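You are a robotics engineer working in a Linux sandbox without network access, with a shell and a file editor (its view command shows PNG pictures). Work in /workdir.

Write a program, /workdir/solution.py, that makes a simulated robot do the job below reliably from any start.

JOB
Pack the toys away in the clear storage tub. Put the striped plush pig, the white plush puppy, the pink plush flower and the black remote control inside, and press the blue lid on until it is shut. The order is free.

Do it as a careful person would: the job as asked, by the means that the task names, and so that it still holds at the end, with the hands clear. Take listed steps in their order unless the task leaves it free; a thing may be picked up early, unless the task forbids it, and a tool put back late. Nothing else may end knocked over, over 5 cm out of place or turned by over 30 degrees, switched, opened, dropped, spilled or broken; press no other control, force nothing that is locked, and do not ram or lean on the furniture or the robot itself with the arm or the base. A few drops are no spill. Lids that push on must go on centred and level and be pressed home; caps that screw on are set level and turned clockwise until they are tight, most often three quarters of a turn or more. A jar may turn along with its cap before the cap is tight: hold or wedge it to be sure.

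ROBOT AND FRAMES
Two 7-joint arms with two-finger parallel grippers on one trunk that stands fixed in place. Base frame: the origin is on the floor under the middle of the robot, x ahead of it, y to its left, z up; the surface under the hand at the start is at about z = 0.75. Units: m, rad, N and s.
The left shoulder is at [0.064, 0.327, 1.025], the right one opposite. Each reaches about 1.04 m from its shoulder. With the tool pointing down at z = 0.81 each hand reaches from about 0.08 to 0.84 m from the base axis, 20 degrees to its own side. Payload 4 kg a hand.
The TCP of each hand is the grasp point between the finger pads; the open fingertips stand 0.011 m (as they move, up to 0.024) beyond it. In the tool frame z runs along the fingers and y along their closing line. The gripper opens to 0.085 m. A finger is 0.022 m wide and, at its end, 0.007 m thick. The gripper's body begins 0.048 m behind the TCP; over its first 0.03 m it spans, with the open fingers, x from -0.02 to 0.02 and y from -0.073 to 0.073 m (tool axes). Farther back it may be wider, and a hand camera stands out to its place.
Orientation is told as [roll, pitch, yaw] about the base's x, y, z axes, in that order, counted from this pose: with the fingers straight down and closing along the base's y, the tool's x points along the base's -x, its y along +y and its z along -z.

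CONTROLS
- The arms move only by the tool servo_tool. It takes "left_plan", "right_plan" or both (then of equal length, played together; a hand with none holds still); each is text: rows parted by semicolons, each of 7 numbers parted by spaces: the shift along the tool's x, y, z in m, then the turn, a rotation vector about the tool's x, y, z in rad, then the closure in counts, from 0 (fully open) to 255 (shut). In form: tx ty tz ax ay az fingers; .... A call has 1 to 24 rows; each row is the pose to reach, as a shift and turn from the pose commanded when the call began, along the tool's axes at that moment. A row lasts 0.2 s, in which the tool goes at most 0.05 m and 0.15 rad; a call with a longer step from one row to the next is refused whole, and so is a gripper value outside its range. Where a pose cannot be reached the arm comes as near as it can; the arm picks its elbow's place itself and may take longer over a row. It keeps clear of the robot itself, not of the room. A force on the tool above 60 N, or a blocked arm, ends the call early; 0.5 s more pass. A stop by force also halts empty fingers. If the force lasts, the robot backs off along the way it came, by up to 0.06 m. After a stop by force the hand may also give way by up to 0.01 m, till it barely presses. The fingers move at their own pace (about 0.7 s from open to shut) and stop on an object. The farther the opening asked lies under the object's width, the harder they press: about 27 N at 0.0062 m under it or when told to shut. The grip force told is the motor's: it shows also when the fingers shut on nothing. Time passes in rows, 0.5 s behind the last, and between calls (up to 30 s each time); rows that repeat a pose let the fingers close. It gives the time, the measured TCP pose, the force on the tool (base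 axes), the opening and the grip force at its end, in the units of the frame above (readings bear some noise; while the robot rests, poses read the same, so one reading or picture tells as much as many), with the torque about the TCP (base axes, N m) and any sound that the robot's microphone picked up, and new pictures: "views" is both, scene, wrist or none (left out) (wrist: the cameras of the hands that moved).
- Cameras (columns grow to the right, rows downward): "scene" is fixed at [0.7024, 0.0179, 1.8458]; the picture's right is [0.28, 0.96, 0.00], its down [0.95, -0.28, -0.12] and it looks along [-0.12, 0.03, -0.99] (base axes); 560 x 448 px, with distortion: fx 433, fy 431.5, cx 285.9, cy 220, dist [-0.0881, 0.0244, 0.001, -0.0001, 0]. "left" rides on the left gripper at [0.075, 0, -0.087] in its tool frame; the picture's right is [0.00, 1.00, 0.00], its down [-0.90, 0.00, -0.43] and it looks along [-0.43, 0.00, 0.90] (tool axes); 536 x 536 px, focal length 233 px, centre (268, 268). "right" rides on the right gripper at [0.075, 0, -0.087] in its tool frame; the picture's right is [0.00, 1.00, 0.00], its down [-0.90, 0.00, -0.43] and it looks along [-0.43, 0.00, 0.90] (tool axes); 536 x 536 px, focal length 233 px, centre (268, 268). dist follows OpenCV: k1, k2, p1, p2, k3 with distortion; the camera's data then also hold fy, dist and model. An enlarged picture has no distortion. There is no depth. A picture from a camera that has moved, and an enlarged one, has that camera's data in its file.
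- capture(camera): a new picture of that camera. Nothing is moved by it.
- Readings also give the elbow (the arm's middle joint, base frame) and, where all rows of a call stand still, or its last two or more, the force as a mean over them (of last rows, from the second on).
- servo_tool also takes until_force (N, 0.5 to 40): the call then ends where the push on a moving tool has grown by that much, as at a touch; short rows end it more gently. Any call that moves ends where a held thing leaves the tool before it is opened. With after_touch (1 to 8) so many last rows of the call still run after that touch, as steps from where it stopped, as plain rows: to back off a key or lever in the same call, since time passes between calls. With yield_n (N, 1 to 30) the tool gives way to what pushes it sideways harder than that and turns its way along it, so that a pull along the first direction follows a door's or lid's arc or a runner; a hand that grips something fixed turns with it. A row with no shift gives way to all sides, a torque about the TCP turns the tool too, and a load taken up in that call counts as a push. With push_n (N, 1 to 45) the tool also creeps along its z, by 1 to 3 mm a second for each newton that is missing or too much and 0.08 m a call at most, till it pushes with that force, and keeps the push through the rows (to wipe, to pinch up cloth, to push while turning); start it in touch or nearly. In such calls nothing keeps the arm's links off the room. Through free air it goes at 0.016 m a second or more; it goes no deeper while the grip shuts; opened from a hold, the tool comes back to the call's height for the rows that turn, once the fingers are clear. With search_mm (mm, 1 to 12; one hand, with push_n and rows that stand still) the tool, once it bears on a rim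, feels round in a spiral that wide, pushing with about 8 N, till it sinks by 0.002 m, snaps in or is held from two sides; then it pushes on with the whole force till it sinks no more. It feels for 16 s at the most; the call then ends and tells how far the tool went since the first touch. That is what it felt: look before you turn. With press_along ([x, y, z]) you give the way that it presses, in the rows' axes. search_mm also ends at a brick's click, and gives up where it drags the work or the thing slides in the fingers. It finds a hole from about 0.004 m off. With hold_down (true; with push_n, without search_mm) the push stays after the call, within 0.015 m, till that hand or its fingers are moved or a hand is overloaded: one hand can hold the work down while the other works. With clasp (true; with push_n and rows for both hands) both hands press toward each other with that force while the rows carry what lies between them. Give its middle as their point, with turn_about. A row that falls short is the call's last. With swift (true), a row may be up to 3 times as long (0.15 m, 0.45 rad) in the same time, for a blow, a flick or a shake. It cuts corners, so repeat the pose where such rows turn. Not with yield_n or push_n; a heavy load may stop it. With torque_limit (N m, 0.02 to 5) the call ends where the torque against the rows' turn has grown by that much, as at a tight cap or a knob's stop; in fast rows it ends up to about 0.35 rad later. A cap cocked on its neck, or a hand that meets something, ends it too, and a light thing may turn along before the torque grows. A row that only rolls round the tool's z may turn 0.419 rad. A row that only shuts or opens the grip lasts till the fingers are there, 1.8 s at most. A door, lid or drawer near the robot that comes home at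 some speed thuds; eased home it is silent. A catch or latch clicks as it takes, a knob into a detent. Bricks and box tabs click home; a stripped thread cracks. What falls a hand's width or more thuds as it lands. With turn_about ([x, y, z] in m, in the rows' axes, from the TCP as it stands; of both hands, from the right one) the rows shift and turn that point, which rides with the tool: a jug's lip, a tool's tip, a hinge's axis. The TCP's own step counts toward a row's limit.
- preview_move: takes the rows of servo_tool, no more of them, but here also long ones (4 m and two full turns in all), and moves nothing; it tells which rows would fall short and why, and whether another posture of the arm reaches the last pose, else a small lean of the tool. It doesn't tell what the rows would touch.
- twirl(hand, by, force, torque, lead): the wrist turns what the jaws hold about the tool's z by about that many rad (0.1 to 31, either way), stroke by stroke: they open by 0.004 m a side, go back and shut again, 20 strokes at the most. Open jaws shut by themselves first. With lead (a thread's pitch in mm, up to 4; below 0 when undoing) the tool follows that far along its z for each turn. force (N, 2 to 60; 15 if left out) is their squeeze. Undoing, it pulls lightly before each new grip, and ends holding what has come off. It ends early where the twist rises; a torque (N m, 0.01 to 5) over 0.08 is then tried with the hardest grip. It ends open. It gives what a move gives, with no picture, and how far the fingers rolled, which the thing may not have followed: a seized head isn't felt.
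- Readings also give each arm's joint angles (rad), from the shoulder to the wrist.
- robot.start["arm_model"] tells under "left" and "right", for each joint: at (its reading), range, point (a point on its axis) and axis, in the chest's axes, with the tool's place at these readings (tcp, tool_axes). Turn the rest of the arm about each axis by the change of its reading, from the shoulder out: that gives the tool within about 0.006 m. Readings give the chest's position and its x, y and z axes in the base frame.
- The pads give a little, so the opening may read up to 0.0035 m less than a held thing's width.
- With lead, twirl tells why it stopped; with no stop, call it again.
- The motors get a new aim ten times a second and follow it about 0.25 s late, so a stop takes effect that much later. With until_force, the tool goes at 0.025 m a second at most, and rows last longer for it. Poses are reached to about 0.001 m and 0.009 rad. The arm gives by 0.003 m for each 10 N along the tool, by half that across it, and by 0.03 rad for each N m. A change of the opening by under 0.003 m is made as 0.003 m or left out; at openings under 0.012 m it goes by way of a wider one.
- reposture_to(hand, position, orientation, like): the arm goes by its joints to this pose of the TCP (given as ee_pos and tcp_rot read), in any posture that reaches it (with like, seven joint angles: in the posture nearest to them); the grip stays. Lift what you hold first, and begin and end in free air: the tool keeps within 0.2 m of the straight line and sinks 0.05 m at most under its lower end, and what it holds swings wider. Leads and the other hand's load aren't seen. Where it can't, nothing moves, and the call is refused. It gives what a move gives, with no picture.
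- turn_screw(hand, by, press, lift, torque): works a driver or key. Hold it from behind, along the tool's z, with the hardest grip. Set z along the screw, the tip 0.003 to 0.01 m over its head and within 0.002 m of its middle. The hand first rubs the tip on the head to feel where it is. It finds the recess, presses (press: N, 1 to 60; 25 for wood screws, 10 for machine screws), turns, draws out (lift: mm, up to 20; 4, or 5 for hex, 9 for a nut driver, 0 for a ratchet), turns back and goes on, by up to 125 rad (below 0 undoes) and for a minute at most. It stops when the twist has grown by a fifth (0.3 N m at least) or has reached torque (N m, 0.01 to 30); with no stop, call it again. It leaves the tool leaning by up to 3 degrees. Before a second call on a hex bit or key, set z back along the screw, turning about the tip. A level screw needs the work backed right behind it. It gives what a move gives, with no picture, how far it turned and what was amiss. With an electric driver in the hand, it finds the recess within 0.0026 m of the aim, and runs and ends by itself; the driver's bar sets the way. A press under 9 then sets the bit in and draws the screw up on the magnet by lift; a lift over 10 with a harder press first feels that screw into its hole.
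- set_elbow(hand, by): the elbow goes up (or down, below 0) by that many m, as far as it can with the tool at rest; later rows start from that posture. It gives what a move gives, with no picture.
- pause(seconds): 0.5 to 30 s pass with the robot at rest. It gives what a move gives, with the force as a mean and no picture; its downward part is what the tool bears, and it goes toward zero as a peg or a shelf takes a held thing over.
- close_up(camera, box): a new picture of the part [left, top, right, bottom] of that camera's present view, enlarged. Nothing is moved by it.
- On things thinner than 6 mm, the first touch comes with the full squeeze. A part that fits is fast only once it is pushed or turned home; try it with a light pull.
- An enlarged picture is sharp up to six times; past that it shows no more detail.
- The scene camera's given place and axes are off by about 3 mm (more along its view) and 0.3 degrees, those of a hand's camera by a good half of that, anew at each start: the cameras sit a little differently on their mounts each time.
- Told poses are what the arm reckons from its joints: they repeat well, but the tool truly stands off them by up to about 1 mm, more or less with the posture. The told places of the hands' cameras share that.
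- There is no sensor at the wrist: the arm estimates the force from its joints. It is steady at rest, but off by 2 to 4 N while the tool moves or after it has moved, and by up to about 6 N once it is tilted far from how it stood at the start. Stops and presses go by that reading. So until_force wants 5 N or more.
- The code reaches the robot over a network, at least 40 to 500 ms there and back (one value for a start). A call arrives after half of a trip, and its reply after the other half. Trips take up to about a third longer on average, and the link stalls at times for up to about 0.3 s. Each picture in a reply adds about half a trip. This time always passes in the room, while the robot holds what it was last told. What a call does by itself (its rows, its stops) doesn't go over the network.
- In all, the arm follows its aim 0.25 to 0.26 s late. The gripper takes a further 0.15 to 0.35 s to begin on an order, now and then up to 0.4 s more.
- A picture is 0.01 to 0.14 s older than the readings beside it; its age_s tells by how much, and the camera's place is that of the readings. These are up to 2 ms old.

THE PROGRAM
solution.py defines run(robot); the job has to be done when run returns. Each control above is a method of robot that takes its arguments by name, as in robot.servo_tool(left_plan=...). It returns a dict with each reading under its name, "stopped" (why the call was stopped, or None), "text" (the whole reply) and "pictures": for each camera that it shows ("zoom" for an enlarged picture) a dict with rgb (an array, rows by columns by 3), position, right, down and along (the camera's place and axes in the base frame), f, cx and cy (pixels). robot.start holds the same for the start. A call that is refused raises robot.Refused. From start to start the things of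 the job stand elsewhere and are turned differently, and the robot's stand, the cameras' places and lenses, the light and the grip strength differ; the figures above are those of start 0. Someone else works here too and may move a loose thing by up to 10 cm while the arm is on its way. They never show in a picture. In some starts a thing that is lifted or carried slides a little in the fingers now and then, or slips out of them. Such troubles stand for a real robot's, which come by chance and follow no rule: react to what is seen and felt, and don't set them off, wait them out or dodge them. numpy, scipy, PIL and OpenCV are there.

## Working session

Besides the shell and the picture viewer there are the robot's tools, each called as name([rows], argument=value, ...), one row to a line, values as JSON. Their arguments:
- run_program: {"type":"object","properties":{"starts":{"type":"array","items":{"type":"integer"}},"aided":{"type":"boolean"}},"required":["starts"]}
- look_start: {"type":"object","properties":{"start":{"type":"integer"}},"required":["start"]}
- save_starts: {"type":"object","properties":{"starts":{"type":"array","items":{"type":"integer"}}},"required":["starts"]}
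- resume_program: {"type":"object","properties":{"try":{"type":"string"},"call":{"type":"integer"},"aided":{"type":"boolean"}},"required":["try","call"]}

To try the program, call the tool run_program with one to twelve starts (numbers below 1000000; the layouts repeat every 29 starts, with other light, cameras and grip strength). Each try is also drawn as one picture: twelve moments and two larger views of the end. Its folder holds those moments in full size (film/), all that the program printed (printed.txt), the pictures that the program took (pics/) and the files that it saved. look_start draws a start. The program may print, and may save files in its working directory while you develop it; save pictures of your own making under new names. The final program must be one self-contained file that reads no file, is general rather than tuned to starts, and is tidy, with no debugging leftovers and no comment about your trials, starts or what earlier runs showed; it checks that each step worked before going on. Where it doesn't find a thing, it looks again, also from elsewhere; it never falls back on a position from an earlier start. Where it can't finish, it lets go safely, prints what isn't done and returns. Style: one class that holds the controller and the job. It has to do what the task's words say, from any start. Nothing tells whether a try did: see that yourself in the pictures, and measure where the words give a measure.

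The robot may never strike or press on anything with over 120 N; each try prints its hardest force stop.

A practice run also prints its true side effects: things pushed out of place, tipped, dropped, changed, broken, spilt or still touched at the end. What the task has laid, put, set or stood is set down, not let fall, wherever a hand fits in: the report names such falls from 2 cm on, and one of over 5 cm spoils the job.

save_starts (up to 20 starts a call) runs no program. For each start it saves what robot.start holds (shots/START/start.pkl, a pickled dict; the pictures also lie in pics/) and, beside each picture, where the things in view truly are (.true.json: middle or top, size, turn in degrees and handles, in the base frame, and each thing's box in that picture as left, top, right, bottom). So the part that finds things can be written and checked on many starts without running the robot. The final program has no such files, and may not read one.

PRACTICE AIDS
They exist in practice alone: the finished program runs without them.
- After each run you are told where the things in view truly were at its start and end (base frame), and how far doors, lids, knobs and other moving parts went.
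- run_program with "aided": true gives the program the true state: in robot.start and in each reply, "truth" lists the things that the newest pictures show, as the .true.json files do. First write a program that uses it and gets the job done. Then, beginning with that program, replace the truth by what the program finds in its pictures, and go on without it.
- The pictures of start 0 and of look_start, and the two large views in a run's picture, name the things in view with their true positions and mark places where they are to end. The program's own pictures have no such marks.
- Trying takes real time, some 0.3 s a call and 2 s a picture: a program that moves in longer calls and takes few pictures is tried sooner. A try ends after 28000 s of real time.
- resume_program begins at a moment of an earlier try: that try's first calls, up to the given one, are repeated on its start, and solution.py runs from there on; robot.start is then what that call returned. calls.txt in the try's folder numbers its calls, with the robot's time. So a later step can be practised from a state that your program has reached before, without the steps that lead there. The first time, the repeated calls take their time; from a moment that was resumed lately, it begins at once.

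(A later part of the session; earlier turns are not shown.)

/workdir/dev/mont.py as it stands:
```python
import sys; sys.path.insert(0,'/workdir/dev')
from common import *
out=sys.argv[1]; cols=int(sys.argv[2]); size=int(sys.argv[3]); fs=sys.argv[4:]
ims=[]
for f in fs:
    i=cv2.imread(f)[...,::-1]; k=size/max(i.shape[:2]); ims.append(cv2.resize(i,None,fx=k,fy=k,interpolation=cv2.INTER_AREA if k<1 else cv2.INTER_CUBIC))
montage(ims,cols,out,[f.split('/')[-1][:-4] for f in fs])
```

run_program(starts=[20,21,22,23,24,25,26,27,28,104], aided=false)

```text
start 20: the program ran to its end; ended at 288 s after 139 calls; force stops 0; side effects: none; picture: runs/077_start20/film.png
truly, at the start (base frame, m): remote control middle [0.316, 0.259, 0.761], turned 29.0 degrees; storage tub top [0.657, 0.36, 0.753], turned -124.0 degrees; striped plush pig middle [0.45, -0.154, 0.776]; storage tub middle [0.657, 0.36, 0.802], turned -124.0 degrees; plush puppy middle [0.79, 0.031, 0.768]; plush flower middle [0.642, -0.099, 0.768]; drive stick middle [0.353, 0.284, 0.787], turned to -0.0 degrees (shut 0.0, open 25.0); light button middle [0.294, 0.225, 0.764], slid to -0.0 (shut 0.0, open 0.003); artificial plant middle [0.633, 0.034, 0.781], turned -129.0 degrees
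truly, at the end (base frame, m): remote control middle [0.633, 0.332, 0.764], turned -34.0 degrees; storage tub top [0.658, 0.36, 0.753], turned -124.0 degrees; striped plush pig middle [0.609, 0.337, 0.802]; storage tub middle [0.658, 0.36, 0.802], turned -124.0 degrees; plush puppy middle [0.675, 0.37, 0.8]; plush flower middle [0.672, 0.398, 0.771]
truly, parts that move: drive stick turns from 0 (shut) to 25 (open) degrees: -0 at the start, -0.2 to 1.2 on the way, 0.9 at the end; light button slides from 0 (shut) to 3 (open) mm: -0 at the start, -0 to -0 on the way, -0 at the end; front wheels turns from 0 (shut) to 360 (open) degrees: 6 at the start, 6 to 6 on the way, 6 at the end; rear wheels turns from 0 (shut) to 360 (open) degrees: 0 at the start, 0 to 0 on the way, 0 at the end; clear pencil case lid turns from 0 (shut) to 115 (open) degrees: -0 at the start, -0 to -0 on the way, -0 at the end; blue pencil case lid turns from 0 (shut) to 115 (open) degrees: -0 at the start, -0 to -0 on the way, -0 at the end; car power switch slides from 0 (shut) to 6 (open) mm: 0 at the start, 0 to 0 on the way, 0 at the end; green box lid turns from 0 (shut) to 115 (open) degrees: -0 at the start, -0 to -0 on the way, -0 at the end
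The toys are in the tub and the lid is shut.

start 21: the program ran to its end; ended at 274 s after 139 calls; force stops 0; side effects: none; picture: runs/077_start21/film.png
truly, at the start (base frame, m): remote control middle [0.397, -0.082, 0.761], turned -81.0 degrees; storage tub top [0.729, 0.352, 0.753], turned 59.0 degrees; striped plush pig middle [0.5, -0.154, 0.776]; storage tub middle [0.729, 0.352, 0.802], turned 59.0 degrees; plush puppy middle [0.84, 0.031, 0.768]; plush flower middle [0.692, -0.099, 0.768]; drive stick middle [0.408, -0.125, 0.787], turned to -0.0 degrees (shut 0.0, open 25.0); light button middle [0.373, -0.049, 0.764], slid to -0.0 (shut 0.0, open 0.003)
truly, at the end (base frame, m): remote control middle [0.705, 0.311, 0.764], turned -36.0 degrees; striped plush pig middle [0.687, 0.323, 0.802]; storage tub middle [0.731, 0.354, 0.802], turned 58.0 degrees; plush puppy middle [0.755, 0.35, 0.8]; plush flower middle [0.748, 0.375, 0.77]
truly, parts that move: drive stick turns from 0 (shut) to 25 (open) degrees: -0 at the start, -0.3 to -0 on the way, -0 at the end; light button slides from 0 (shut) to 3 (open) mm: -0 at the start, -0 to -0 on the way, -0 at the end; front wheels turns from 0 (shut) to 360 (open) degrees: 6 at the start, 6 to 6 on the way, 6 at the end; rear wheels turns from 0 (shut) to 360 (open) degrees: 0 at the start, 0 to 0 on the way, 0 at the end; test button slides from 0 (shut) to 3 (open) mm: -0 at the start, -0 to -0 on the way, -0 at the end; clear pencil case lid turns from 0 (shut) to 115 (open) degrees: -0 at the start, -0 to -0 on the way, -0 at the end; blue pencil case lid turns from 0 (shut) to 115 (open) degrees: -0 at the start, -0 to -0 on the way, -0 at the end; car power switch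 slides from 0 (shut) to 6 (open) mm: 0 at the start, 0 to 0 on the way, 0 at the end
The toys are in the tub and the lid is shut.

start 22: the program ran to its end; ended at 432 s after 216 calls; force stops 0; side effects: none; picture: runs/077_start22/film.png
truly, at the start (base frame, m): remote control middle [0.544, 0.298, 0.761], turned 84.0 degrees; storage tub top [0.814, 0.373, 0.753], turned 7.0 degrees; striped plush pig middle [0.4, -0.054, 0.776]; storage tub middle [0.814, 0.373, 0.802], turned 7.0 degrees; plush puppy middle [0.74, 0.131, 0.768]; plush flower middle [0.592, 0.001, 0.768]; drive stick middle [0.544, 0.342, 0.787], turned to -0.0 degrees (shut 0.0, open 25.0); artificial plant middle [0.583, 0.134, 0.781], turned -129.0 degrees
truly, at the end (base frame, m): remote control middle [0.818, 0.324, 0.764], turned 4.0 degrees; striped plush pig middle [0.797, 0.324, 0.802]; storage tub middle [0.814, 0.376, 0.802], turned 7.0 degrees; plush puppy middle [0.848, 0.379, 0.796]; plush flower middle [0.809, 0.4, 0.77]
truly, parts that move: drive stick turns from 0 (shut) to 25 (open) degrees: -0 at the start, -0.6 to -0 on the way, -0.4 at the end; front wheels turns from 0 (shut) to 360 (open) degrees: 6 at the start, 6 to 6 on the way, 6 at the end; light button slides from 0 (shut) to 3 (open) mm: -0 at the start, -0 to -0 on the way, -0 at the end; rear wheels turns from 0 (shut) to 360 (open) degrees: 0 at the start, 0 to 0 on the way, 0 at the end; clear pencil case lid turns from 0 (shut) to 115 (open) degrees: -0 at the start, -0 to -0 on the way, -0 at the end; blue pencil case lid turns from 0 (shut) to 115 (open) degrees: -0 at the start, -0 to -0 on the way, -0 at the end; test button slides from 0 (shut) to 3 (open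) mm: -0 at the start, -0 to -0 on the way, -0 at the end; pink box lid turns from 0 (shut) to 115 (open) degrees: -0 at the start, -0 to -0 on the way, -0 at the end
The toys are in the tub and the lid is shut.

start 23: the program ran to its end; ended at 287 s after 139 calls; force stops 0; side effects: none; picture: runs/077_start23/film.png
truly, at the start (base frame, m): remote control middle [0.369, 0.283, 0.761], turned -25.0 degrees; storage tub top [0.609, 0.375, 0.753], turned -163.0 degrees; striped plush pig middle [0.45, -0.054, 0.776]; storage tub middle [0.609, 0.375, 0.802], turned -163.0 degrees; plush puppy middle [0.79, 0.131, 0.768]; plush flower middle [0.642, 0.001, 0.768]; drive stick middle [0.411, 0.268, 0.787], turned to -0.0 degrees (shut 0.0, open 25.0); light button middle [0.329, 0.282, 0.764], slid to -0.0 (shut 0.0, open 0.003); artificial plant middle [0.633, 0.134, 0.781], turned -129.0 degrees
truly, at the end (base frame, m): remote control middle [0.622, 0.33, 0.764], turned 12.0 degrees; striped plush pig middle [0.602, 0.325, 0.802]; storage tub middle [0.61, 0.376, 0.802], turned -163.0 degrees; plush puppy middle [0.621, 0.394, 0.801]; plush flower middle [0.602, 0.397, 0.77]
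truly, parts that move: drive stick turns from 0 (shut) to 25 (open) degrees: -0 at the start, -0.2 to 0.1 on the way, 0 at the end; light button slides from 0 (shut) to 3 (open) mm: -0 at the start, -0 to -0 on the way, -0 at the end; rear wheels turns from 0 (shut) to 360 (open) degrees: 0 at the start, 0 to 0 on the way, 0 at the end; clear pencil case lid turns from 0 (shut) to 115 (open) degrees: -0 at the start, -0 to -0 on the way, -0 at the end; blue pencil case lid turns from 0 (shut) to 115 (open) degrees: -0 at the start, -0 to -0 on the way, -0 at the end; pink box lid turns from 0 (shut) to 115 (open) degrees: -0 at the start, -0 to -0 on the way, -0 at the end
The toys are in the tub and the lid is shut.

start 24: the program ran to its end; ended at 380 s after 178 calls; force stops 0; side effects: none; picture: runs/077_start24/film.png
truly, at the start (base frame, m): remote control middle [0.288, 0.283, 0.761], turned 98.0 degrees; storage tub top [0.71, 0.384, 0.753], turned -107.0 degrees; striped plush pig middle [0.45, -0.104, 0.776]; storage tub middle [0.71, 0.384, 0.802], turned -107.0 degrees; plush puppy middle [0.79, 0.081, 0.768]; plush flower middle [0.642, -0.049, 0.768]; artificial plant middle [0.633, 0.084, 0.781], turned -129.0 degrees; drive stick middle [0.278, 0.326, 0.787], turned to -0.0 degrees (shut 0.0, open 25.0); light button middle [0.311, 0.25, 0.764], slid to -0.0 (shut 0.0, open 0.003)
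truly, at the end (base frame, m): remote control middle [0.721, 0.358, 0.783], turned -24.0 degrees; striped plush pig middle [0.67, 0.34, 0.778]; storage tub middle [0.711, 0.384, 0.802], turned -107.0 degrees; plush puppy middle [0.73, 0.404, 0.802]; plush flower middle [0.719, 0.416, 0.77]
truly, parts that move: drive stick turns from 0 (shut) to 25 (open) degrees: -0 at the start, -0.1 to 0.6 on the way, 0.4 at the end; light button slides from 0 (shut) to 3 (open) mm: -0 at the start, -0 to -0 on the way, -0 at the end; clear pencil case lid turns from 0 (shut) to 115 (open) degrees: -0 at the start, -0 to -0 on the way, -0 at the end; blue pencil case lid turns from 0 (shut) to 115 (open) degrees: -0 at the start, -0 to -0 on the way, -0 at the end; front wheels turns from 0 (shut) to 360 (open) degrees: 6 at the start, 6 to 6 on the way, 6 at the end; rear wheels turns from 0 (shut) to 360 (open) degrees: 0 at the start, 0 to 0 on the way, 0 at the end; car power switch slides from 0 (shut) to 6 (open) mm: 0 at the start, 0 to 0 on the way, 0 at the end; test button slides from 0 (shut) to 3 (open) mm: -0 at the start, -0 to -0 on the way, -0 at the end
The toys are in the tub and the lid is shut.

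start 25: the program ran to its end; ended at 305 s after 139 calls; force stops 0; side effects: none; picture: runs/077_start25/film.png
truly, at the start (base frame, m): remote control middle [0.291, -0.014, 0.761], turned 154.0 degrees; storage tub top [0.555, 0.261, 0.753], turned -96.0 degrees; striped plush pig middle [0.45, -0.154, 0.776]; storage tub middle [0.555, 0.261, 0.802], turned -96.0 degrees; plush puppy middle [0.79, 0.031, 0.768]; plush flower middle [0.642, -0.099, 0.768]; light button middle [0.331, -0.013, 0.764], slid to -0.0 (shut 0.0, open 0.003); drive stick middle [0.25, 0.002, 0.787], turned to -0.0 degrees (shut 0.0, open 25.0); artificial plant middle [0.633, 0.034, 0.781], turned -129.0 degrees
truly, at the end (base frame, m): remote control middle [0.552, 0.213, 0.764], turned 175.0 degrees; striped plush pig middle [0.584, 0.223, 0.802]; storage tub middle [0.556, 0.261, 0.802], turned -96.0 degrees; plush puppy middle [0.57, 0.275, 0.811]; plush flower middle [0.556, 0.286, 0.77]
truly, parts that move: light button slides from 0 (shut) to 3 (open) mm: -0 at the start, -0 to -0 on the way, -0 at the end; drive stick turns from 0 (shut) to 25 (open) degrees: -0 at the start, -0 to 0.1 on the way, -0 at the end; front wheels turns from 0 (shut) to 360 (open) degrees: 6 at the start, 6 to 6 on the way, 6 at the end; clear pencil case lid turns from 0 (shut) to 115 (open) degrees: -0 at the start, -0 to -0 on the way, -0 at the end; blue pencil case lid turns from 0 (shut) to 115 (open) degrees: -0 at the start, -0 to -0 on the way, -0 at the end; rear wheels turns from 0 (shut) to 360 (open) degrees: 0 at the start, 0 to 0 on the way, 0 at the end; pink box lid turns from 0 (shut) to 115 (open) degrees: -0 at the start, -0 to -0 on the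 way, -0 at the end
The toys are in the tub and the lid is shut.

start 26: the program ran to its end; ended at 407 s after 198 calls; force stops 0; side effects: none; picture: runs/077_start26/film.png
truly, at the start (base frame, m): remote control middle [0.366, 0.233, 0.761], turned 80.0 degrees; storage tub top [0.583, 0.371, 0.753], turned 75.0 degrees; striped plush pig middle [0.4, -0.104, 0.776]; storage tub middle [0.583, 0.371, 0.802], turned 75.0 degrees; plush puppy middle [0.74, 0.081, 0.768]; plush flower middle [0.592, -0.049, 0.768]; drive stick middle [0.37, 0.277, 0.787], turned to -0.0 degrees (shut 0.0, open 25.0); artificial plant middle [0.583, 0.084, 0.781], turned -129.0 degrees
truly, at the end (base frame, m): remote control middle [0.594, 0.343, 0.764], turned 159.0 degrees; striped plush pig middle [0.644, 0.356, 0.797]; storage tub middle [0.607, 0.392, 0.802], turned 75.0 degrees; plush puppy middle [0.639, 0.412, 0.805]; plush flower middle [0.615, 0.423, 0.77]
truly, parts that move: drive stick turns from 0 (shut) to 25 (open) degrees: -0 at the start, -0.1 to 0.1 on the way, -0 at the end; light button slides from 0 (shut) to 3 (open) mm: -0 at the start, -0 to -0 on the way, -0 at the end; front wheels turns from 0 (shut) to 360 (open) degrees: 6 at the start, 6 to 6 on the way, 6 at the end; rear wheels turns from 0 (shut) to 360 (open) degrees: 0 at the start, 0 to 0 on the way, 0 at the end; clear pencil case lid turns from 0 (shut) to 115 (open) degrees: -0 at the start, -0 to -0 on the way, -0 at the end; blue pencil case lid turns from 0 (shut) to 115 (open) degrees: -0 at the start, -0 to -0 on the way, -0 at the end; test button slides from 0 (shut) to 3 (open) mm: -0 at the start, -0 to -0 on the way, -0 at the end; pink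 box lid turns from 0 (shut) to 115 (open) degrees: -0 at the start, -0 to -0 on the way, -0 at the end
Stopped: the lid did not snap home
Not done: the lid is not shut

start 27: the program ran to its end; ended at 308 s after 139 calls; force stops 0; side effects: none; picture: runs/077_start27/film.png
truly, at the start (base frame, m): remote control middle [0.349, 0.313, 0.761], turned -61.0 degrees; storage tub top [0.689, 0.328, 0.753], turned 40.0 degrees; striped plush pig middle [0.45, -0.154, 0.776]; storage tub middle [0.689, 0.328, 0.802], turned 40.0 degrees; plush puppy middle [0.79, 0.031, 0.768]; plush flower middle [0.642, -0.099, 0.768]; drive stick middle [0.374, 0.276, 0.787], turned to -0.0 degrees (shut 0.0, open 25.0); artificial plant middle [0.633, 0.034, 0.781], turned -129.0 degrees
truly, at the end (base frame, m): remote control middle [0.714, 0.289, 0.764], turned 35.0 degrees; storage tub top [0.69, 0.328, 0.753], turned 40.0 degrees; striped plush pig middle [0.701, 0.274, 0.802]; storage tub middle [0.69, 0.328, 0.802], turned 40.0 degrees; plush puppy middle [0.694, 0.347, 0.8]; plush flower middle [0.67, 0.345, 0.77]
truly, parts that move: drive stick turns from 0 (shut) to 25 (open) degrees: -0 at the start, -0.2 to -0 on the way, -0 at the end; light button slides from 0 (shut) to 3 (open) mm: -0 at the start, -0 to -0 on the way, -0 at the end; front wheels turns from 0 (shut) to 360 (open) degrees: 6 at the start, 6 to 6 on the way, 6 at the end; rear wheels turns from 0 (shut) to 360 (open) degrees: 0 at the start, 0 to 0 on the way, 0 at the end; clear pencil case lid turns from 0 (shut) to 115 (open) degrees: -0 at the start, -0 to -0 on the way, -0 at the end; blue pencil case lid turns from 0 (shut) to 115 (open) degrees: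 -0 at the start, -0 to -0 on the way, -0 at the end; pink box lid turns from 0 (shut) to 115 (open) degrees: -0 at the start, -0 to -0 on the way, -0 at the end
The toys are in the tub and the lid is shut.

start 28: the program ran to its end; ended at 303 s after 148 calls; force stops 0; side effects: none; picture: runs/077_start28/film.png
truly, at the start (base frame, m): remote control middle [0.359, 0.1, 0.761], turned 167.0 degrees; storage tub top [0.745, 0.463, 0.753], turned -124.0 degrees; striped plush pig middle [0.5, -0.104, 0.776]; storage tub middle [0.745, 0.463, 0.802], turned -124.0 degrees; plush puppy middle [0.84, 0.081, 0.768]; plush flower middle [0.692, -0.049, 0.768]; drive stick middle [0.315, 0.106, 0.787], turned to -0.0 degrees (shut 0.0, open 25.0)
truly, at the end (base frame, m): remote control middle [0.716, 0.422, 0.764], turned 142.0 degrees; striped plush pig middle [0.759, 0.42, 0.8]; storage tub middle [0.746, 0.463, 0.802], turned -124.0 degrees; plush puppy middle [0.766, 0.47, 0.812]; plush flower middle [0.757, 0.484, 0.77]
truly, parts that move: drive stick turns from 0 (shut) to 25 (open) degrees: -0 at the start, -0 to 0.1 on the way, 0 at the end; light button slides from 0 (shut) to 3 (open) mm: -0 at the start, -0 to -0 on the way, -0 at the end; front wheels turns from 0 (shut) to 360 (open) degrees: 6 at the start, 6 to 6 on the way, 6 at the end; rear wheels turns from 0 (shut) to 360 (open) degrees: 0 at the start, 0 to 0 on the way, 0 at the end; test button slides from 0 (shut) to 3 (open) mm: -0 at the start, -0 to -0 on the way, -0 at the end; green box lid turns from 0 (shut) to 115 (open) degrees: -0 at the start, -0 to -0 on the way, -0 at the end; clear pencil case lid turns from 0 (shut) to 115 (open)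 degrees: -0 at the start, -0 to -0 on the way, -0 at the end; blue pencil case lid turns from 0 (shut) to 115 (open) degrees: -0 at the start, -0 to -0 on the way, -0 at the end
The toys are in the tub and the lid is shut.

start 104: the program ran to its end; ended at 292 s after 139 calls; force stops 0; side effects: none; picture: runs/077_start104/film.png
truly, at the start (base frame, m): remote control middle [0.322, -0.014, 0.761], turned 114.0 degrees; storage tub top [0.685, 0.509, 0.753], turned 148.0 degrees; striped plush pig middle [0.45, -0.104, 0.776]; storage tub middle [0.685, 0.509, 0.802], turned 148.0 degrees; plush puppy middle [0.79, 0.081, 0.768]; plush flower middle [0.642, -0.049, 0.768]; light button middle [0.354, -0.039, 0.764], slid to -0.0 (shut 0.0, open 0.003); drive stick middle [0.3, 0.024, 0.787], turned to -0.0 degrees (shut 0.0, open 25.0); artificial plant middle [0.633, 0.084, 0.781], turned -129.0 degrees
truly, at the end (base frame, m): remote control middle [0.726, 0.478, 0.764], turned -128.0 degrees; striped plush pig middle [0.729, 0.539, 0.793]; storage tub middle [0.685, 0.509, 0.802], turned 148.0 degrees; plush puppy middle [0.684, 0.544, 0.813]; plush flower middle [0.662, 0.522, 0.77]
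truly, parts that move: light button slides from 0 (shut) to 3 (open) mm: -0 at the start, -0 to -0 on the way, -0 at the end; drive stick turns from 0 (shut) to 25 (open) degrees: -0 at the start, -0 to 0.2 on the way, 0 at the end; front wheels turns from 0 (shut) to 360 (open) degrees: 6 at the start, 6 to 6 on the way, 6 at the end; test button slides from 0 (shut) to 3 (open) mm: -0 at the start, -0 to -0 on the way, -0 at the end; rear wheels turns from 0 (shut) to 360 (open) degrees: 0 at the start, 0 to 0 on the way, 0 at the end; tester spring slides from 0 (shut) to 3 (open) mm: -0 at the start, -0 to -0 on the way, -0 at the end; green box lid turns from 0 (shut) to 115 (open) degrees: -0 at the start, -0 to -0 on the way, -0 at the end; car power switch slides from 0 (shut) to 6 (open) mm: 0 at the start, 0 to 0 on the way, 0 at the end
The toys are in the tub and the lid is shut.
```

View /workdir/runs/077_start26/film.png

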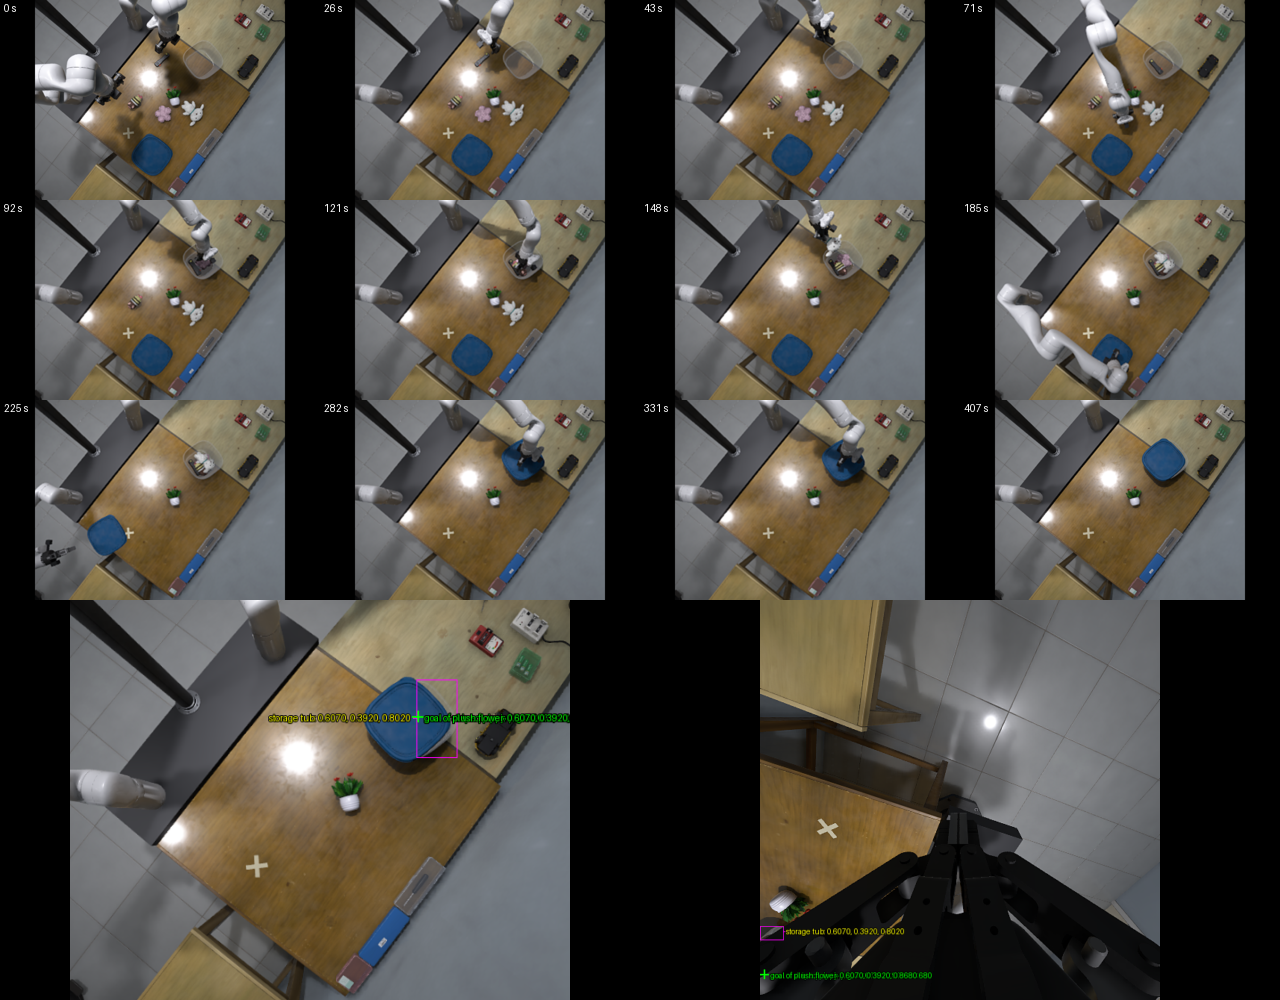

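```bash
cd /workdir && ls runs/077_start26 runs/077_start26/pics | tr '\n' ' ' && echo && cut -c1-150 runs/077_start26/calls.txt | sed -n 85,200p
```

```text
runs/077_start26: calls.txt film film.png pics printed.txt solution.py  runs/077_start26/pics: 000_left.json 000_left.png 000_right.json 000_right.png 000_scene.json 000_scene.png 005_scene.json 005_scene.png 009_left.json 009_left.png 011_left.json 011_left.png 020_left.json 020_left.png 023_left.json 023_left.png 034_left.json 034_left.png 036_left.json 036_left.png 043_left.json 043_left.png 046_left.json 046_left.png 057_left.json 057_left.png 059_left.json 059_left.png 065_left.json 065_left.png 069_left.json 069_left.png 079_left.json 079_left.png 081_left.json 081_left.png 088_left.json 088_left.png 091_left.json 091_left.png 099_scene.json 099_scene.png 101_left.json 101_left.png 104_zoom.json 104_zoom.png 106_right.json 106_right.png 108_right.json 108_right.png 119_right.json 119_right.png 127_right.json 127_right.png 131_zoom.json 131_zoom.png 135_zoom.json 135_zoom.png 141_zoom.json 141_zoom.png 143_zoom.json 143_zoom.png 145_zoom.json 145_zoom.png 152_zoom.json 152_zoom.png 158_zoom.json 158_zoom.png 173_zoom.json 173_zoom.png 189_zoom.json 189_zoom.png 204_zoom.json 204_zoom.png 220_zoom.json 220_zoom.png 
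85 182.2 s reposture_to
86 182.3 s capture
87 184.6 s servo_tool
88 186.4 s servo_tool
89 188.7 s servo_tool
90 190.3 s servo_tool
91 194.5 s servo_tool
92 195.3 s servo_tool
93 196.9 s servo_tool
94 198.7 s reposture_to
95 198.8 s capture
96 201.4 s servo_tool
97 203.4 s servo_tool
98 206.6 s servo_tool
99 207.8 s servo_tool
100 209.4 s servo_tool
101 214.2 s reposture_to
102 214.3 s capture
103 224.5 s reposture_to
104 226.2 s servo_tool
105 226.3 s close_up
106 228.9 s servo_tool
107 230.3 s servo_tool
108 231.5 s servo_tool
109 231.6 s close_up
110 233.2 s servo_tool
111 236.6 s servo_tool
112 238.8 s servo_tool
113 241.2 s servo_tool
114 241.3 s close_up
115 242.6 s servo_tool
116 242.7 s close_up
117 243.7 s servo_tool
118 243.8 s close_up
119 245.4 s servo_tool
120 246.8 s servo_tool
121 248.4 s servo_tool
122 249.7 s servo_tool
123 252.5 s servo_tool
124 252.6 s close_up
125 253.8 s servo_tool
126 255.0 s servo_tool
127 256.4 s servo_tool
128 265.5 s reposture_to
129 265.6 s close_up
130 269.4 s reposture_to
131 271.0 s servo_tool
132 272.6 s servo_tool
133 274.9 s servo_tool
134 275.7 s servo_tool
135 276.5 s servo_tool
136 281.9 s servo_tool
137 283.6 s servo_tool
138 285.2 s servo_tool
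139 286.8 s servo_tool
140 288.0 s servo_tool
141 289.0 s servo_tool
142 292.6 s reposture_to
143 292.7 s close_up
144 296.4 s reposture_to
145 298.0 s servo_tool
146 299.8 s servo_tool
147 302.0 s servo_tool
148 302.8 s servo_tool
149 303.8 s servo_tool
150 309.2 s servo_tool
151 310.8 s servo_tool
152 312.5 s servo_tool
153 314.1 s servo_tool
154 315.1 s servo_tool
155 316.1 s servo_tool
156 319.7 s reposture_to
157 319.8 s close_up
158 323.6 s reposture_to
159 325.7 s servo_tool
160 328.3 s servo_tool
161 330.6 s servo_tool
162 331.4 s servo_tool
163 332.4 s servo_tool
164 337.8 s servo_tool
165 339.4 s servo_tool
166 341.0 s servo_tool
167 342.7 s servo_tool
168 343.7 s servo_tool
169 344.8 s servo_tool
170 348.4 s reposture_to
171 348.6 s close_up
172 352.4 s reposture_to
173 354.5 s servo_tool
174 356.3 s servo_tool
175 358.6 s servo_tool
176 359.4 s servo_tool
177 360.4 s servo_tool
178 365.8 s servo_tool
179 367.4 s servo_tool
180 369.0 s servo_tool
181 370.6 s servo_tool
182 372.4 s servo_tool
183 373.6 s servo_tool
184 377.1 s reposture_to
185 377.2 s close_up
186 381.1 s reposture_to
187 383.3 s servo_tool
188 385.8 s servo_tool
189 387.8 s servo_tool
190 388.6 s servo_tool
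191 389.8 s servo_tool
192 395.2 s servo_tool
193 396.8 s servo_tool
194 398.4 s servo_tool
195 400.0 s servo_tool
196 401.8 s servo_tool
197 402.9 s servo_tool
198 406.5 s reposture_to
```

```bash
cd /workdir && P=runs/077_start26/pics && python3 dev/mont.py /tmp/m.png 4 400 $P/104_zoom.png $P/135_zoom.png $P/141_zoom.png $P/143_zoom.png $P/145_zoom.png $P/152_zoom.png $P/158_zoom.png $P/173_zoom.png $P/189_zoom.png $P/204_zoom.png $P/220_zoom.png $P/101_left.png; cat dev/wrap.py; cat dev/mk.sh
```

```text
# ---------------- development wrapper ----------------
import time as _time, pickle as _pickle, json as _json
np.set_printoptions(precision=4, suppress=True, linewidth=170)
_N = {'plush puppy': 'puppy', 'plush flower': 'flower', 'striped plush pig': 'pig', 'remote control': 'remote',
      'storage tub': 'tub', 'tub lid': 'lid', 'artificial plant': 'plant'}
class Spy:
    def __init__(s, r):
        s.r = r; s.start = r.start; s.Refused = r.Refused; s.n = 0; s.T = {}; s.t = 0; s.log = []; s.note(r.start)
    def note(s, out):
        for t in out.get('truth') or []:
            if t['name'] in _N and 'centre' in t:
                n = _N[t['name']]; o = s.T.get(n)
                if o and norm(np.subtract(o['centre'], t['centre'])) > 0.004:
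                    print(f'    ~ {n} {o["centre"]} -> {t["centre"]} yaw {t.get("yaw")} tilt {t.get("tilt")} top {t.get("top_z")}')
                if not o or norm(np.subtract(o['centre'], t['centre'])) > 0.004: s.T[n] = t
                s.T['_' + n] = t
            if t['name'] in ('drive stick', 'light button') and abs(t['now']) > (3 if 'stick' in t['name'] else 0.0005): print('    !', t['name'], t['now'])
    def __getattr__(s, name):
        def f(**k):
            s.n += 1
            try: out = getattr(s.r, name)(**k)
            except s.Refused as e:
                print(f'[{s.n}] {name} REFUSED {str(e)[:200]}'); raise
            if name in ('servo_tool', 'reposture_to'):
                h = k.get('hand') or ('left' if 'left_plan' in k else 'right')
                ex = [l.replace('the force on the tool changed by as much as was asked; the commanded pose now lies on the row', 'TOUCH#').split('#')[0][:140] for l in out['text'].split('\n') if l and not l.startswith(('stops so far', 'hardest press', 'left_', 'right_', 'chest', 'time', 'left joints', 'right joints', 'truth'))]
                print(f'[{s.n}] {out["time"]:.0f}s {name[:5]} {h[0]} {out[h+"_ee_pos"]} w {out[h+"_gripper_width"]} F {out[h+"_contact_force"]}', str(np.round(out[h + '_joint angles'], 1).tolist()).replace(',', '') + ' e%.2f' % out[h + '_elbow'][2] if name[0] == 'r' or h == 'right' else '', ex or '')
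            else: print(f'[{s.n}] {name} {k}', [l for l in out['text'].split('\n') if 'heard' in l] or '')
            s.note(out)
            if name in ('capture', 'close_up'):
                s.log.append(dict(n=s.n, truth=out.get('truth'), w={h: out.get(h + '_gripper_width') for h in ('left', 'right')}))
            return out
        return f
class Dev(Packer):
    def err(s, name, p):
        t = s.robot.T.get('_' + name)
        if not t: return ''
        e = 'err mm %s' % np.round(1e3 * (p[:2] - t['centre'][:2]), 1)
        if 'yaw' in t: e += ' %.1f deg' % np.degrees(s.wrap(p[2] - np.radians(t['yaw']), 2 * np.pi / LOOKS[name][1]))
        return e + (' z %s tilt %s' % (t['centre'][2], t.get('tilt')) if name == 'lid' else '')
    def candidates(s, pic, name, *a):
        f = super().candidates(pic, name, *a)
        print('    cand', name, ' '.join('%.2f%s' % (sc, np.round(p, 3)) for sc, p in f[:2]), s.err(name, f[0][1]) if f else '')
        return f
    def bear(s, *a):
        super().bear(*a); o = s.robot.T; print('    bear', a[1], 'lid', o.get('_lid', {}).get('centre'), o.get('_lid', {}).get('yaw'), 'tub', o.get('_tub', {}).get('centre'), o.get('_tub', {}).get('yaw'))
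    def change(s, place):
        r = super().change(place)
        if r > 0.05: print('    change', place[:2], '%.2f' % r)
        return r
    def watch(s, name, near, z):
        r = super().watch(name, near, z); print('    watch', name, r, '' if r is None else s.err(name, r), 'tub', s.places['tub']); return r
    def trace(s, pic, name, place, z, *a, **k):
        f = super().trace(pic, name, place, z, *a, **k)
        if f[0] > 0.35 or pic['position'][2] < 1.04: print('    trace' if pic['position'][2] > 1.04 else '    lowtrc', name, '%.2f' % f[0], f[1], s.err(name, f[1]))
        return f
for _m in [m for m in vars(Packer) if m in ('pick', 'stow', 'release', 'find', 'approach', 'find_edges', 'drag_lid', 'push_lid', 'plan_lid', 'take_lid', 'lay_lid', 'press_lid', 'survey', 'slide_lid', 'plan_grasp')]:
    def _w(m):
        def f(s, *a, **k):
            if m != 'plan_grasp': print('==', m, [x for x in a if np.isscalar(x)])
            r = getattr(Packer, m)(s, *a, **k)
            if m == 'plan_grasp' and r: print('    plan', r[0], 'head %.2f lean %.2f roll %.2f' % (np.arctan2(r[1][1, 0], r[1][0, 0]), np.arcsin(r[1][2, 0]), np.arcsin(r[1][2, 1])), 'gap %.3f' % s.clearance(*r, GRASPS[a[0]][3], {a[0]}))
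            if m in ('take_lid', 'plan_lid', 'lay_lid'): print('   ->', r)
            if m == 'find_edges': print('   ->', s.edges)
            return r
        return f
    setattr(Dev, _m, _w(_m))
def run(robot):
    logged(robot, lambda spy: Dev(spy).run())
def logged(robot, job):
    import contextlib, traceback
    spy = Spy(robot)
    with open('log.txt', 'w') as f, contextlib.redirect_stdout(f):
        try: job(spy)
        except Exception: traceback.print_exc(file=f); print('CRASH')
    _json.dump(spy.log, open('truthlog.json', 'w'))
    L = open('log.txt').read().split('\n')
    print('picks', sum(l.startswith('== pick') for l in L), 'surveys', sum(l.startswith('== survey') for l in L), 'stowlooks', sum(l.startswith("== find ['left") for l in L), 'drags', sum(l.startswith('== drag') for l in L), 'pushes', sum(l.startswith('== push') for l in L), 'presses', sum('bear 22' in l for l in L), 'takes', sum(l.startswith('== take') for l in L), 'stick', sum('!' in l for l in L), 'refused', sum('REFUSED' in l for l in L), 'lost', sum('left the tool' in l for l in L), 'short', sum('out of reach' in l for l in L), '|', ' '.join(l for l in L[-4:] if not l.startswith(('[', ' '))))

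def resumed(robot, start, **places):
    st = _pickle.load(open('/workdir/shots/%d/start.pkl' % start, 'rb'))
    spy = robot if isinstance(robot, Spy) else Spy(robot); spy.start = st; d = Dev(spy); d.state = spy.pause(seconds=0.5); d.scene = d.picture('scene')
    d.packed = set(GRASPS); d.places = {k: np.array(v, float) for k, v in places.items()}
    return d
def pulltest(d, heading, far=True):
    spy = d.robot; spy.capture(camera='scene'); t = spy.T['_lid']; c = np.array(t['centre']); ax = d.level(heading); a = ax[:, 2]
    g = c - (d.radius(*OUTLINES['lid'], heading - np.radians(t['yaw'])) + 0.0238 - 0.0045) * a
    if far: d.swing('right', g - 0.05 * a + 0.1 * UP, ax, d.posture('right', g, ax, (0.8, 1.2, -0.5, 1.0, 0.6, -1.2, 1.9)))
    d.opening['right'] = 0.028; d.move('right', g - 0.025 * a, ax); d.move('right', g, ax, step=0.006); d.grip('right', 0)
    d.shift('right', 0.015 * UP, step=0.005); out = spy.capture(camera='right'); w = d.width('right')
    T = {t['name']: t for t in out['truth'] if 'centre' in t}; l, b = T.get('tub lid', {}), T.get('storage tub', {})
    print('PULL', 'w', w, 'lid', l.get('centre'), l.get('tilt'), 'tub', b.get('centre'), b.get('tilt'), 'LATCHED' if b.get('tilt', 0) > 1 else 'NOT LATCHED')
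    d.shift('right', -0.015 * UP, step=0.005); d.grip('right', 0.028); d.shift('right', -0.025 * a)
    return b.get('tilt', 0) > 1
#!/bin/bash
cat /workdir/dev/main.py /workdir/dev/wrap.py $1 > /workdir/solution.py
```

View /tmp/m.png

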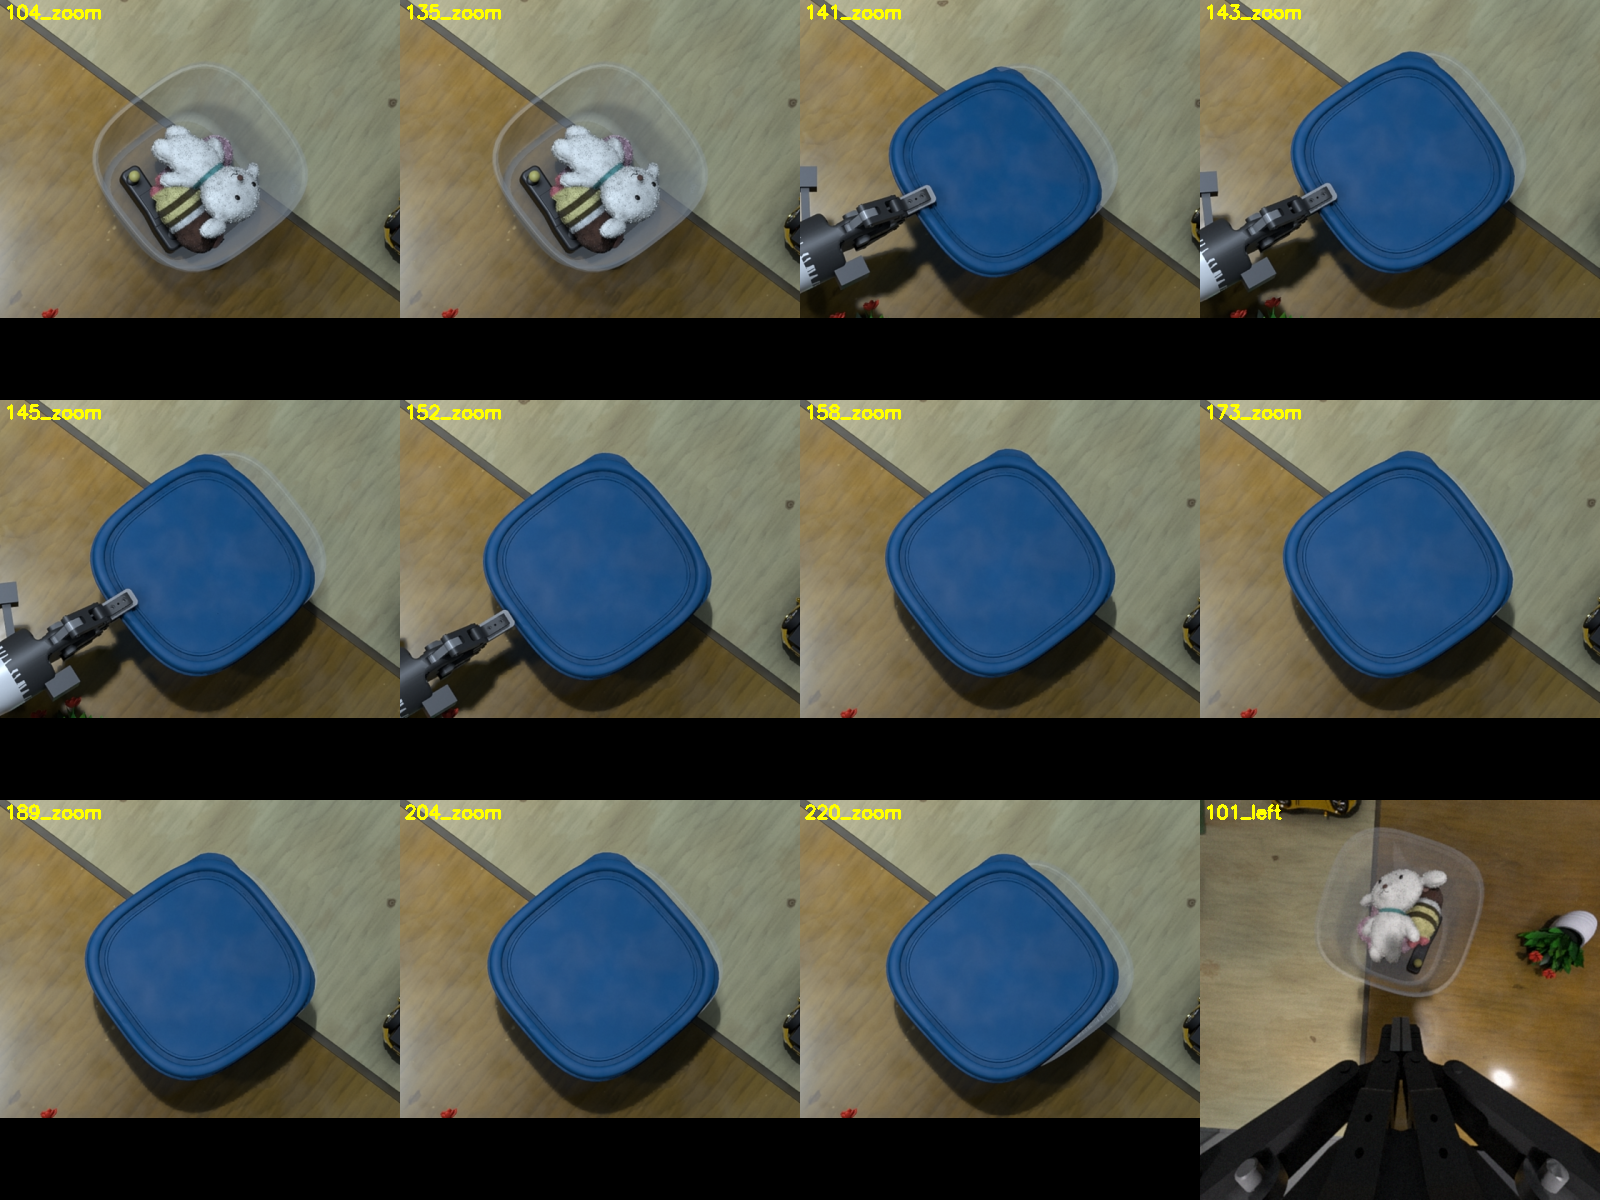

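```bash
cd /workdir && dev/mk.sh && echo ok
```

```text
ok
```

run_program(starts=[26,22,24], aided=true)

```text
start 26: the program ran to its end; ended at 302 s after 148 calls; force stops 0; side effects: none; picture: runs/078_start26/film.png
truly, at the start (base frame, m): remote control middle [0.366, 0.233, 0.761], turned 80.0 degrees; storage tub top [0.583, 0.371, 0.753], turned 75.0 degrees; striped plush pig middle [0.4, -0.104, 0.776]; storage tub middle [0.583, 0.371, 0.802], turned 75.0 degrees; plush puppy middle [0.74, 0.081, 0.768]; plush flower middle [0.592, -0.049, 0.768]; drive stick middle [0.37, 0.277, 0.787], turned to -0.0 degrees (shut 0.0, open 25.0); artificial plant middle [0.583, 0.084, 0.781], turned -129.0 degrees
truly, at the end (base frame, m): remote control middle [0.573, 0.323, 0.764], turned -16.0 degrees; striped plush pig middle [0.546, 0.328, 0.802]; storage tub middle [0.583, 0.371, 0.802], turned 75.0 degrees; plush puppy middle [0.604, 0.378, 0.801]; plush flower middle [0.59, 0.396, 0.77]
truly, parts that move: drive stick turns from 0 (shut) to 25 (open) degrees: -0 at the start, -0.1 to 0.1 on the way, 0 at the end; light button slides from 0 (shut) to 3 (open) mm: -0 at the start, -0 to -0 on the way, -0 at the end; front wheels turns from 0 (shut) to 360 (open) degrees: 6 at the start, 6 to 6 on the way, 6 at the end; rear wheels turns from 0 (shut) to 360 (open) degrees: 0 at the start, 0 to 0 on the way, 0 at the end; clear pencil case lid turns from 0 (shut) to 115 (open) degrees: -0 at the start, -0 to -0 on the way, -0 at the end; blue pencil case lid turns from 0 (shut) to 115 (open) degrees: -0 at the start, -0 to -0 on the way, -0 at the end; test button slides from 0 (shut) to 3 (open) mm: -0 at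 the start, -0 to -0 on the way, -0 at the end; pink box lid turns from 0 (shut) to 115 (open) degrees: -0 at the start, -0 to -0 on the way, -0 at the end
picks 5 surveys 2 stowlooks 5 drags 1 pushes 1 presses 1 takes 1 stick 0 refused 0 lost 0 short 0 | The toys are in the tub and the lid is shut.

start 22: the program ran to its end; ended at 373 s after 183 calls; force stops 0; side effects: none; picture: runs/078_start22/film.png
truly, at the start (base frame, m): remote control middle [0.544, 0.298, 0.761], turned 84.0 degrees; storage tub top [0.814, 0.373, 0.753], turned 7.0 degrees; striped plush pig middle [0.4, -0.054, 0.776]; storage tub middle [0.814, 0.373, 0.802], turned 7.0 degrees; plush puppy middle [0.74, 0.131, 0.768]; plush flower middle [0.592, 0.001, 0.768]; drive stick middle [0.544, 0.342, 0.787], turned to -0.0 degrees (shut 0.0, open 25.0); artificial plant middle [0.583, 0.134, 0.781], turned -129.0 degrees
truly, at the end (base frame, m): remote control middle [0.816, 0.317, 0.764], turned 179.0 degrees; striped plush pig middle [0.855, 0.33, 0.802]; storage tub middle [0.812, 0.373, 0.802], turned 7.0 degrees; plush puppy middle [0.796, 0.406, 0.803]; plush flower middle [0.807, 0.397, 0.77]
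truly, parts that move: drive stick turns from 0 (shut) to 25 (open) degrees: -0 at the start, -0.1 to 0.1 on the way, -0 at the end; front wheels turns from 0 (shut) to 360 (open) degrees: 6 at the start, 6 to 6 on the way, 6 at the end; light button slides from 0 (shut) to 3 (open) mm: -0 at the start, -0 to -0 on the way, -0 at the end; rear wheels turns from 0 (shut) to 360 (open) degrees: 0 at the start, 0 to 0 on the way, 0 at the end; clear pencil case lid turns from 0 (shut) to 115 (open) degrees: -0 at the start, -0 to -0 on the way, -0 at the end; blue pencil case lid turns from 0 (shut) to 115 (open) degrees: -0 at the start, -0 to -0 on the way, -0 at the end; test button slides from 0 (shut) to 3 (open) mm: -0 at the start, -0 to -0 on the way, -0 at the end; pink box lid turns from 0 (shut) to 115 (open) degrees: -0 at the start, -0 to -0 on the way, -0 at the end
picks 5 surveys 3 stowlooks 6 drags 1 pushes 1 presses 1 takes 1 stick 0 refused 0 lost 0 short 0 | The toys are in the tub and the lid is shut.

start 24: the program ran to its end; ended at 277 s after 139 calls; force stops 0; side effects: none; picture: runs/078_start24/film.png
truly, at the start (base frame, m): remote control middle [0.288, 0.283, 0.761], turned 98.0 degrees; storage tub top [0.71, 0.384, 0.753], turned -107.0 degrees; striped plush pig middle [0.45, -0.104, 0.776]; storage tub middle [0.71, 0.384, 0.802], turned -107.0 degrees; plush puppy middle [0.79, 0.081, 0.768]; plush flower middle [0.642, -0.049, 0.768]; artificial plant middle [0.633, 0.084, 0.781], turned -129.0 degrees; drive stick middle [0.278, 0.326, 0.787], turned to -0.0 degrees (shut 0.0, open 25.0); light button middle [0.311, 0.25, 0.764], slid to -0.0 (shut 0.0, open 0.003)
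truly, at the end (base frame, m): remote control middle [0.696, 0.341, 0.764], turned -20.0 degrees; striped plush pig middle [0.672, 0.348, 0.802]; storage tub middle [0.711, 0.384, 0.802], turned -107.0 degrees; plush puppy middle [0.729, 0.393, 0.801]; plush flower middle [0.715, 0.408, 0.77]
truly, parts that move: drive stick turns from 0 (shut) to 25 (open) degrees: -0 at the start, -0.1 to -0 on the way, -0 at the end; light button slides from 0 (shut) to 3 (open) mm: -0 at the start, -0 to -0 on the way, -0 at the end; front wheels turns from 0 (shut) to 360 (open) degrees: 6 at the start, 6 to 6 on the way, 6 at the end; rear wheels turns from 0 (shut) to 360 (open) degrees: 0 at the start, 0 to 0 on the way, 0 at the end; clear pencil case lid turns from 0 (shut) to 115 (open) degrees: -0 at the start, -0 to -0 on the way, -0 at the end; blue pencil case lid turns from 0 (shut) to 115 (open) degrees: -0 at the start, -0 to -0 on the way, -0 at the end; car power switch slides from 0 (shut) to 6 (open) mm: 0 at the start, 0 to 0 on the way, 0 at the end; pink box lid turns from 0 (shut) to 115 (open) degrees: -0 at the start, -0 to -0 on the way, -0 at the end
picks 4 surveys 2 stowlooks 5 drags 1 pushes 1 presses 1 takes 1 stick 0 refused 0 lost 0 short 0 | The toys are in the tub and the lid is shut.
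```

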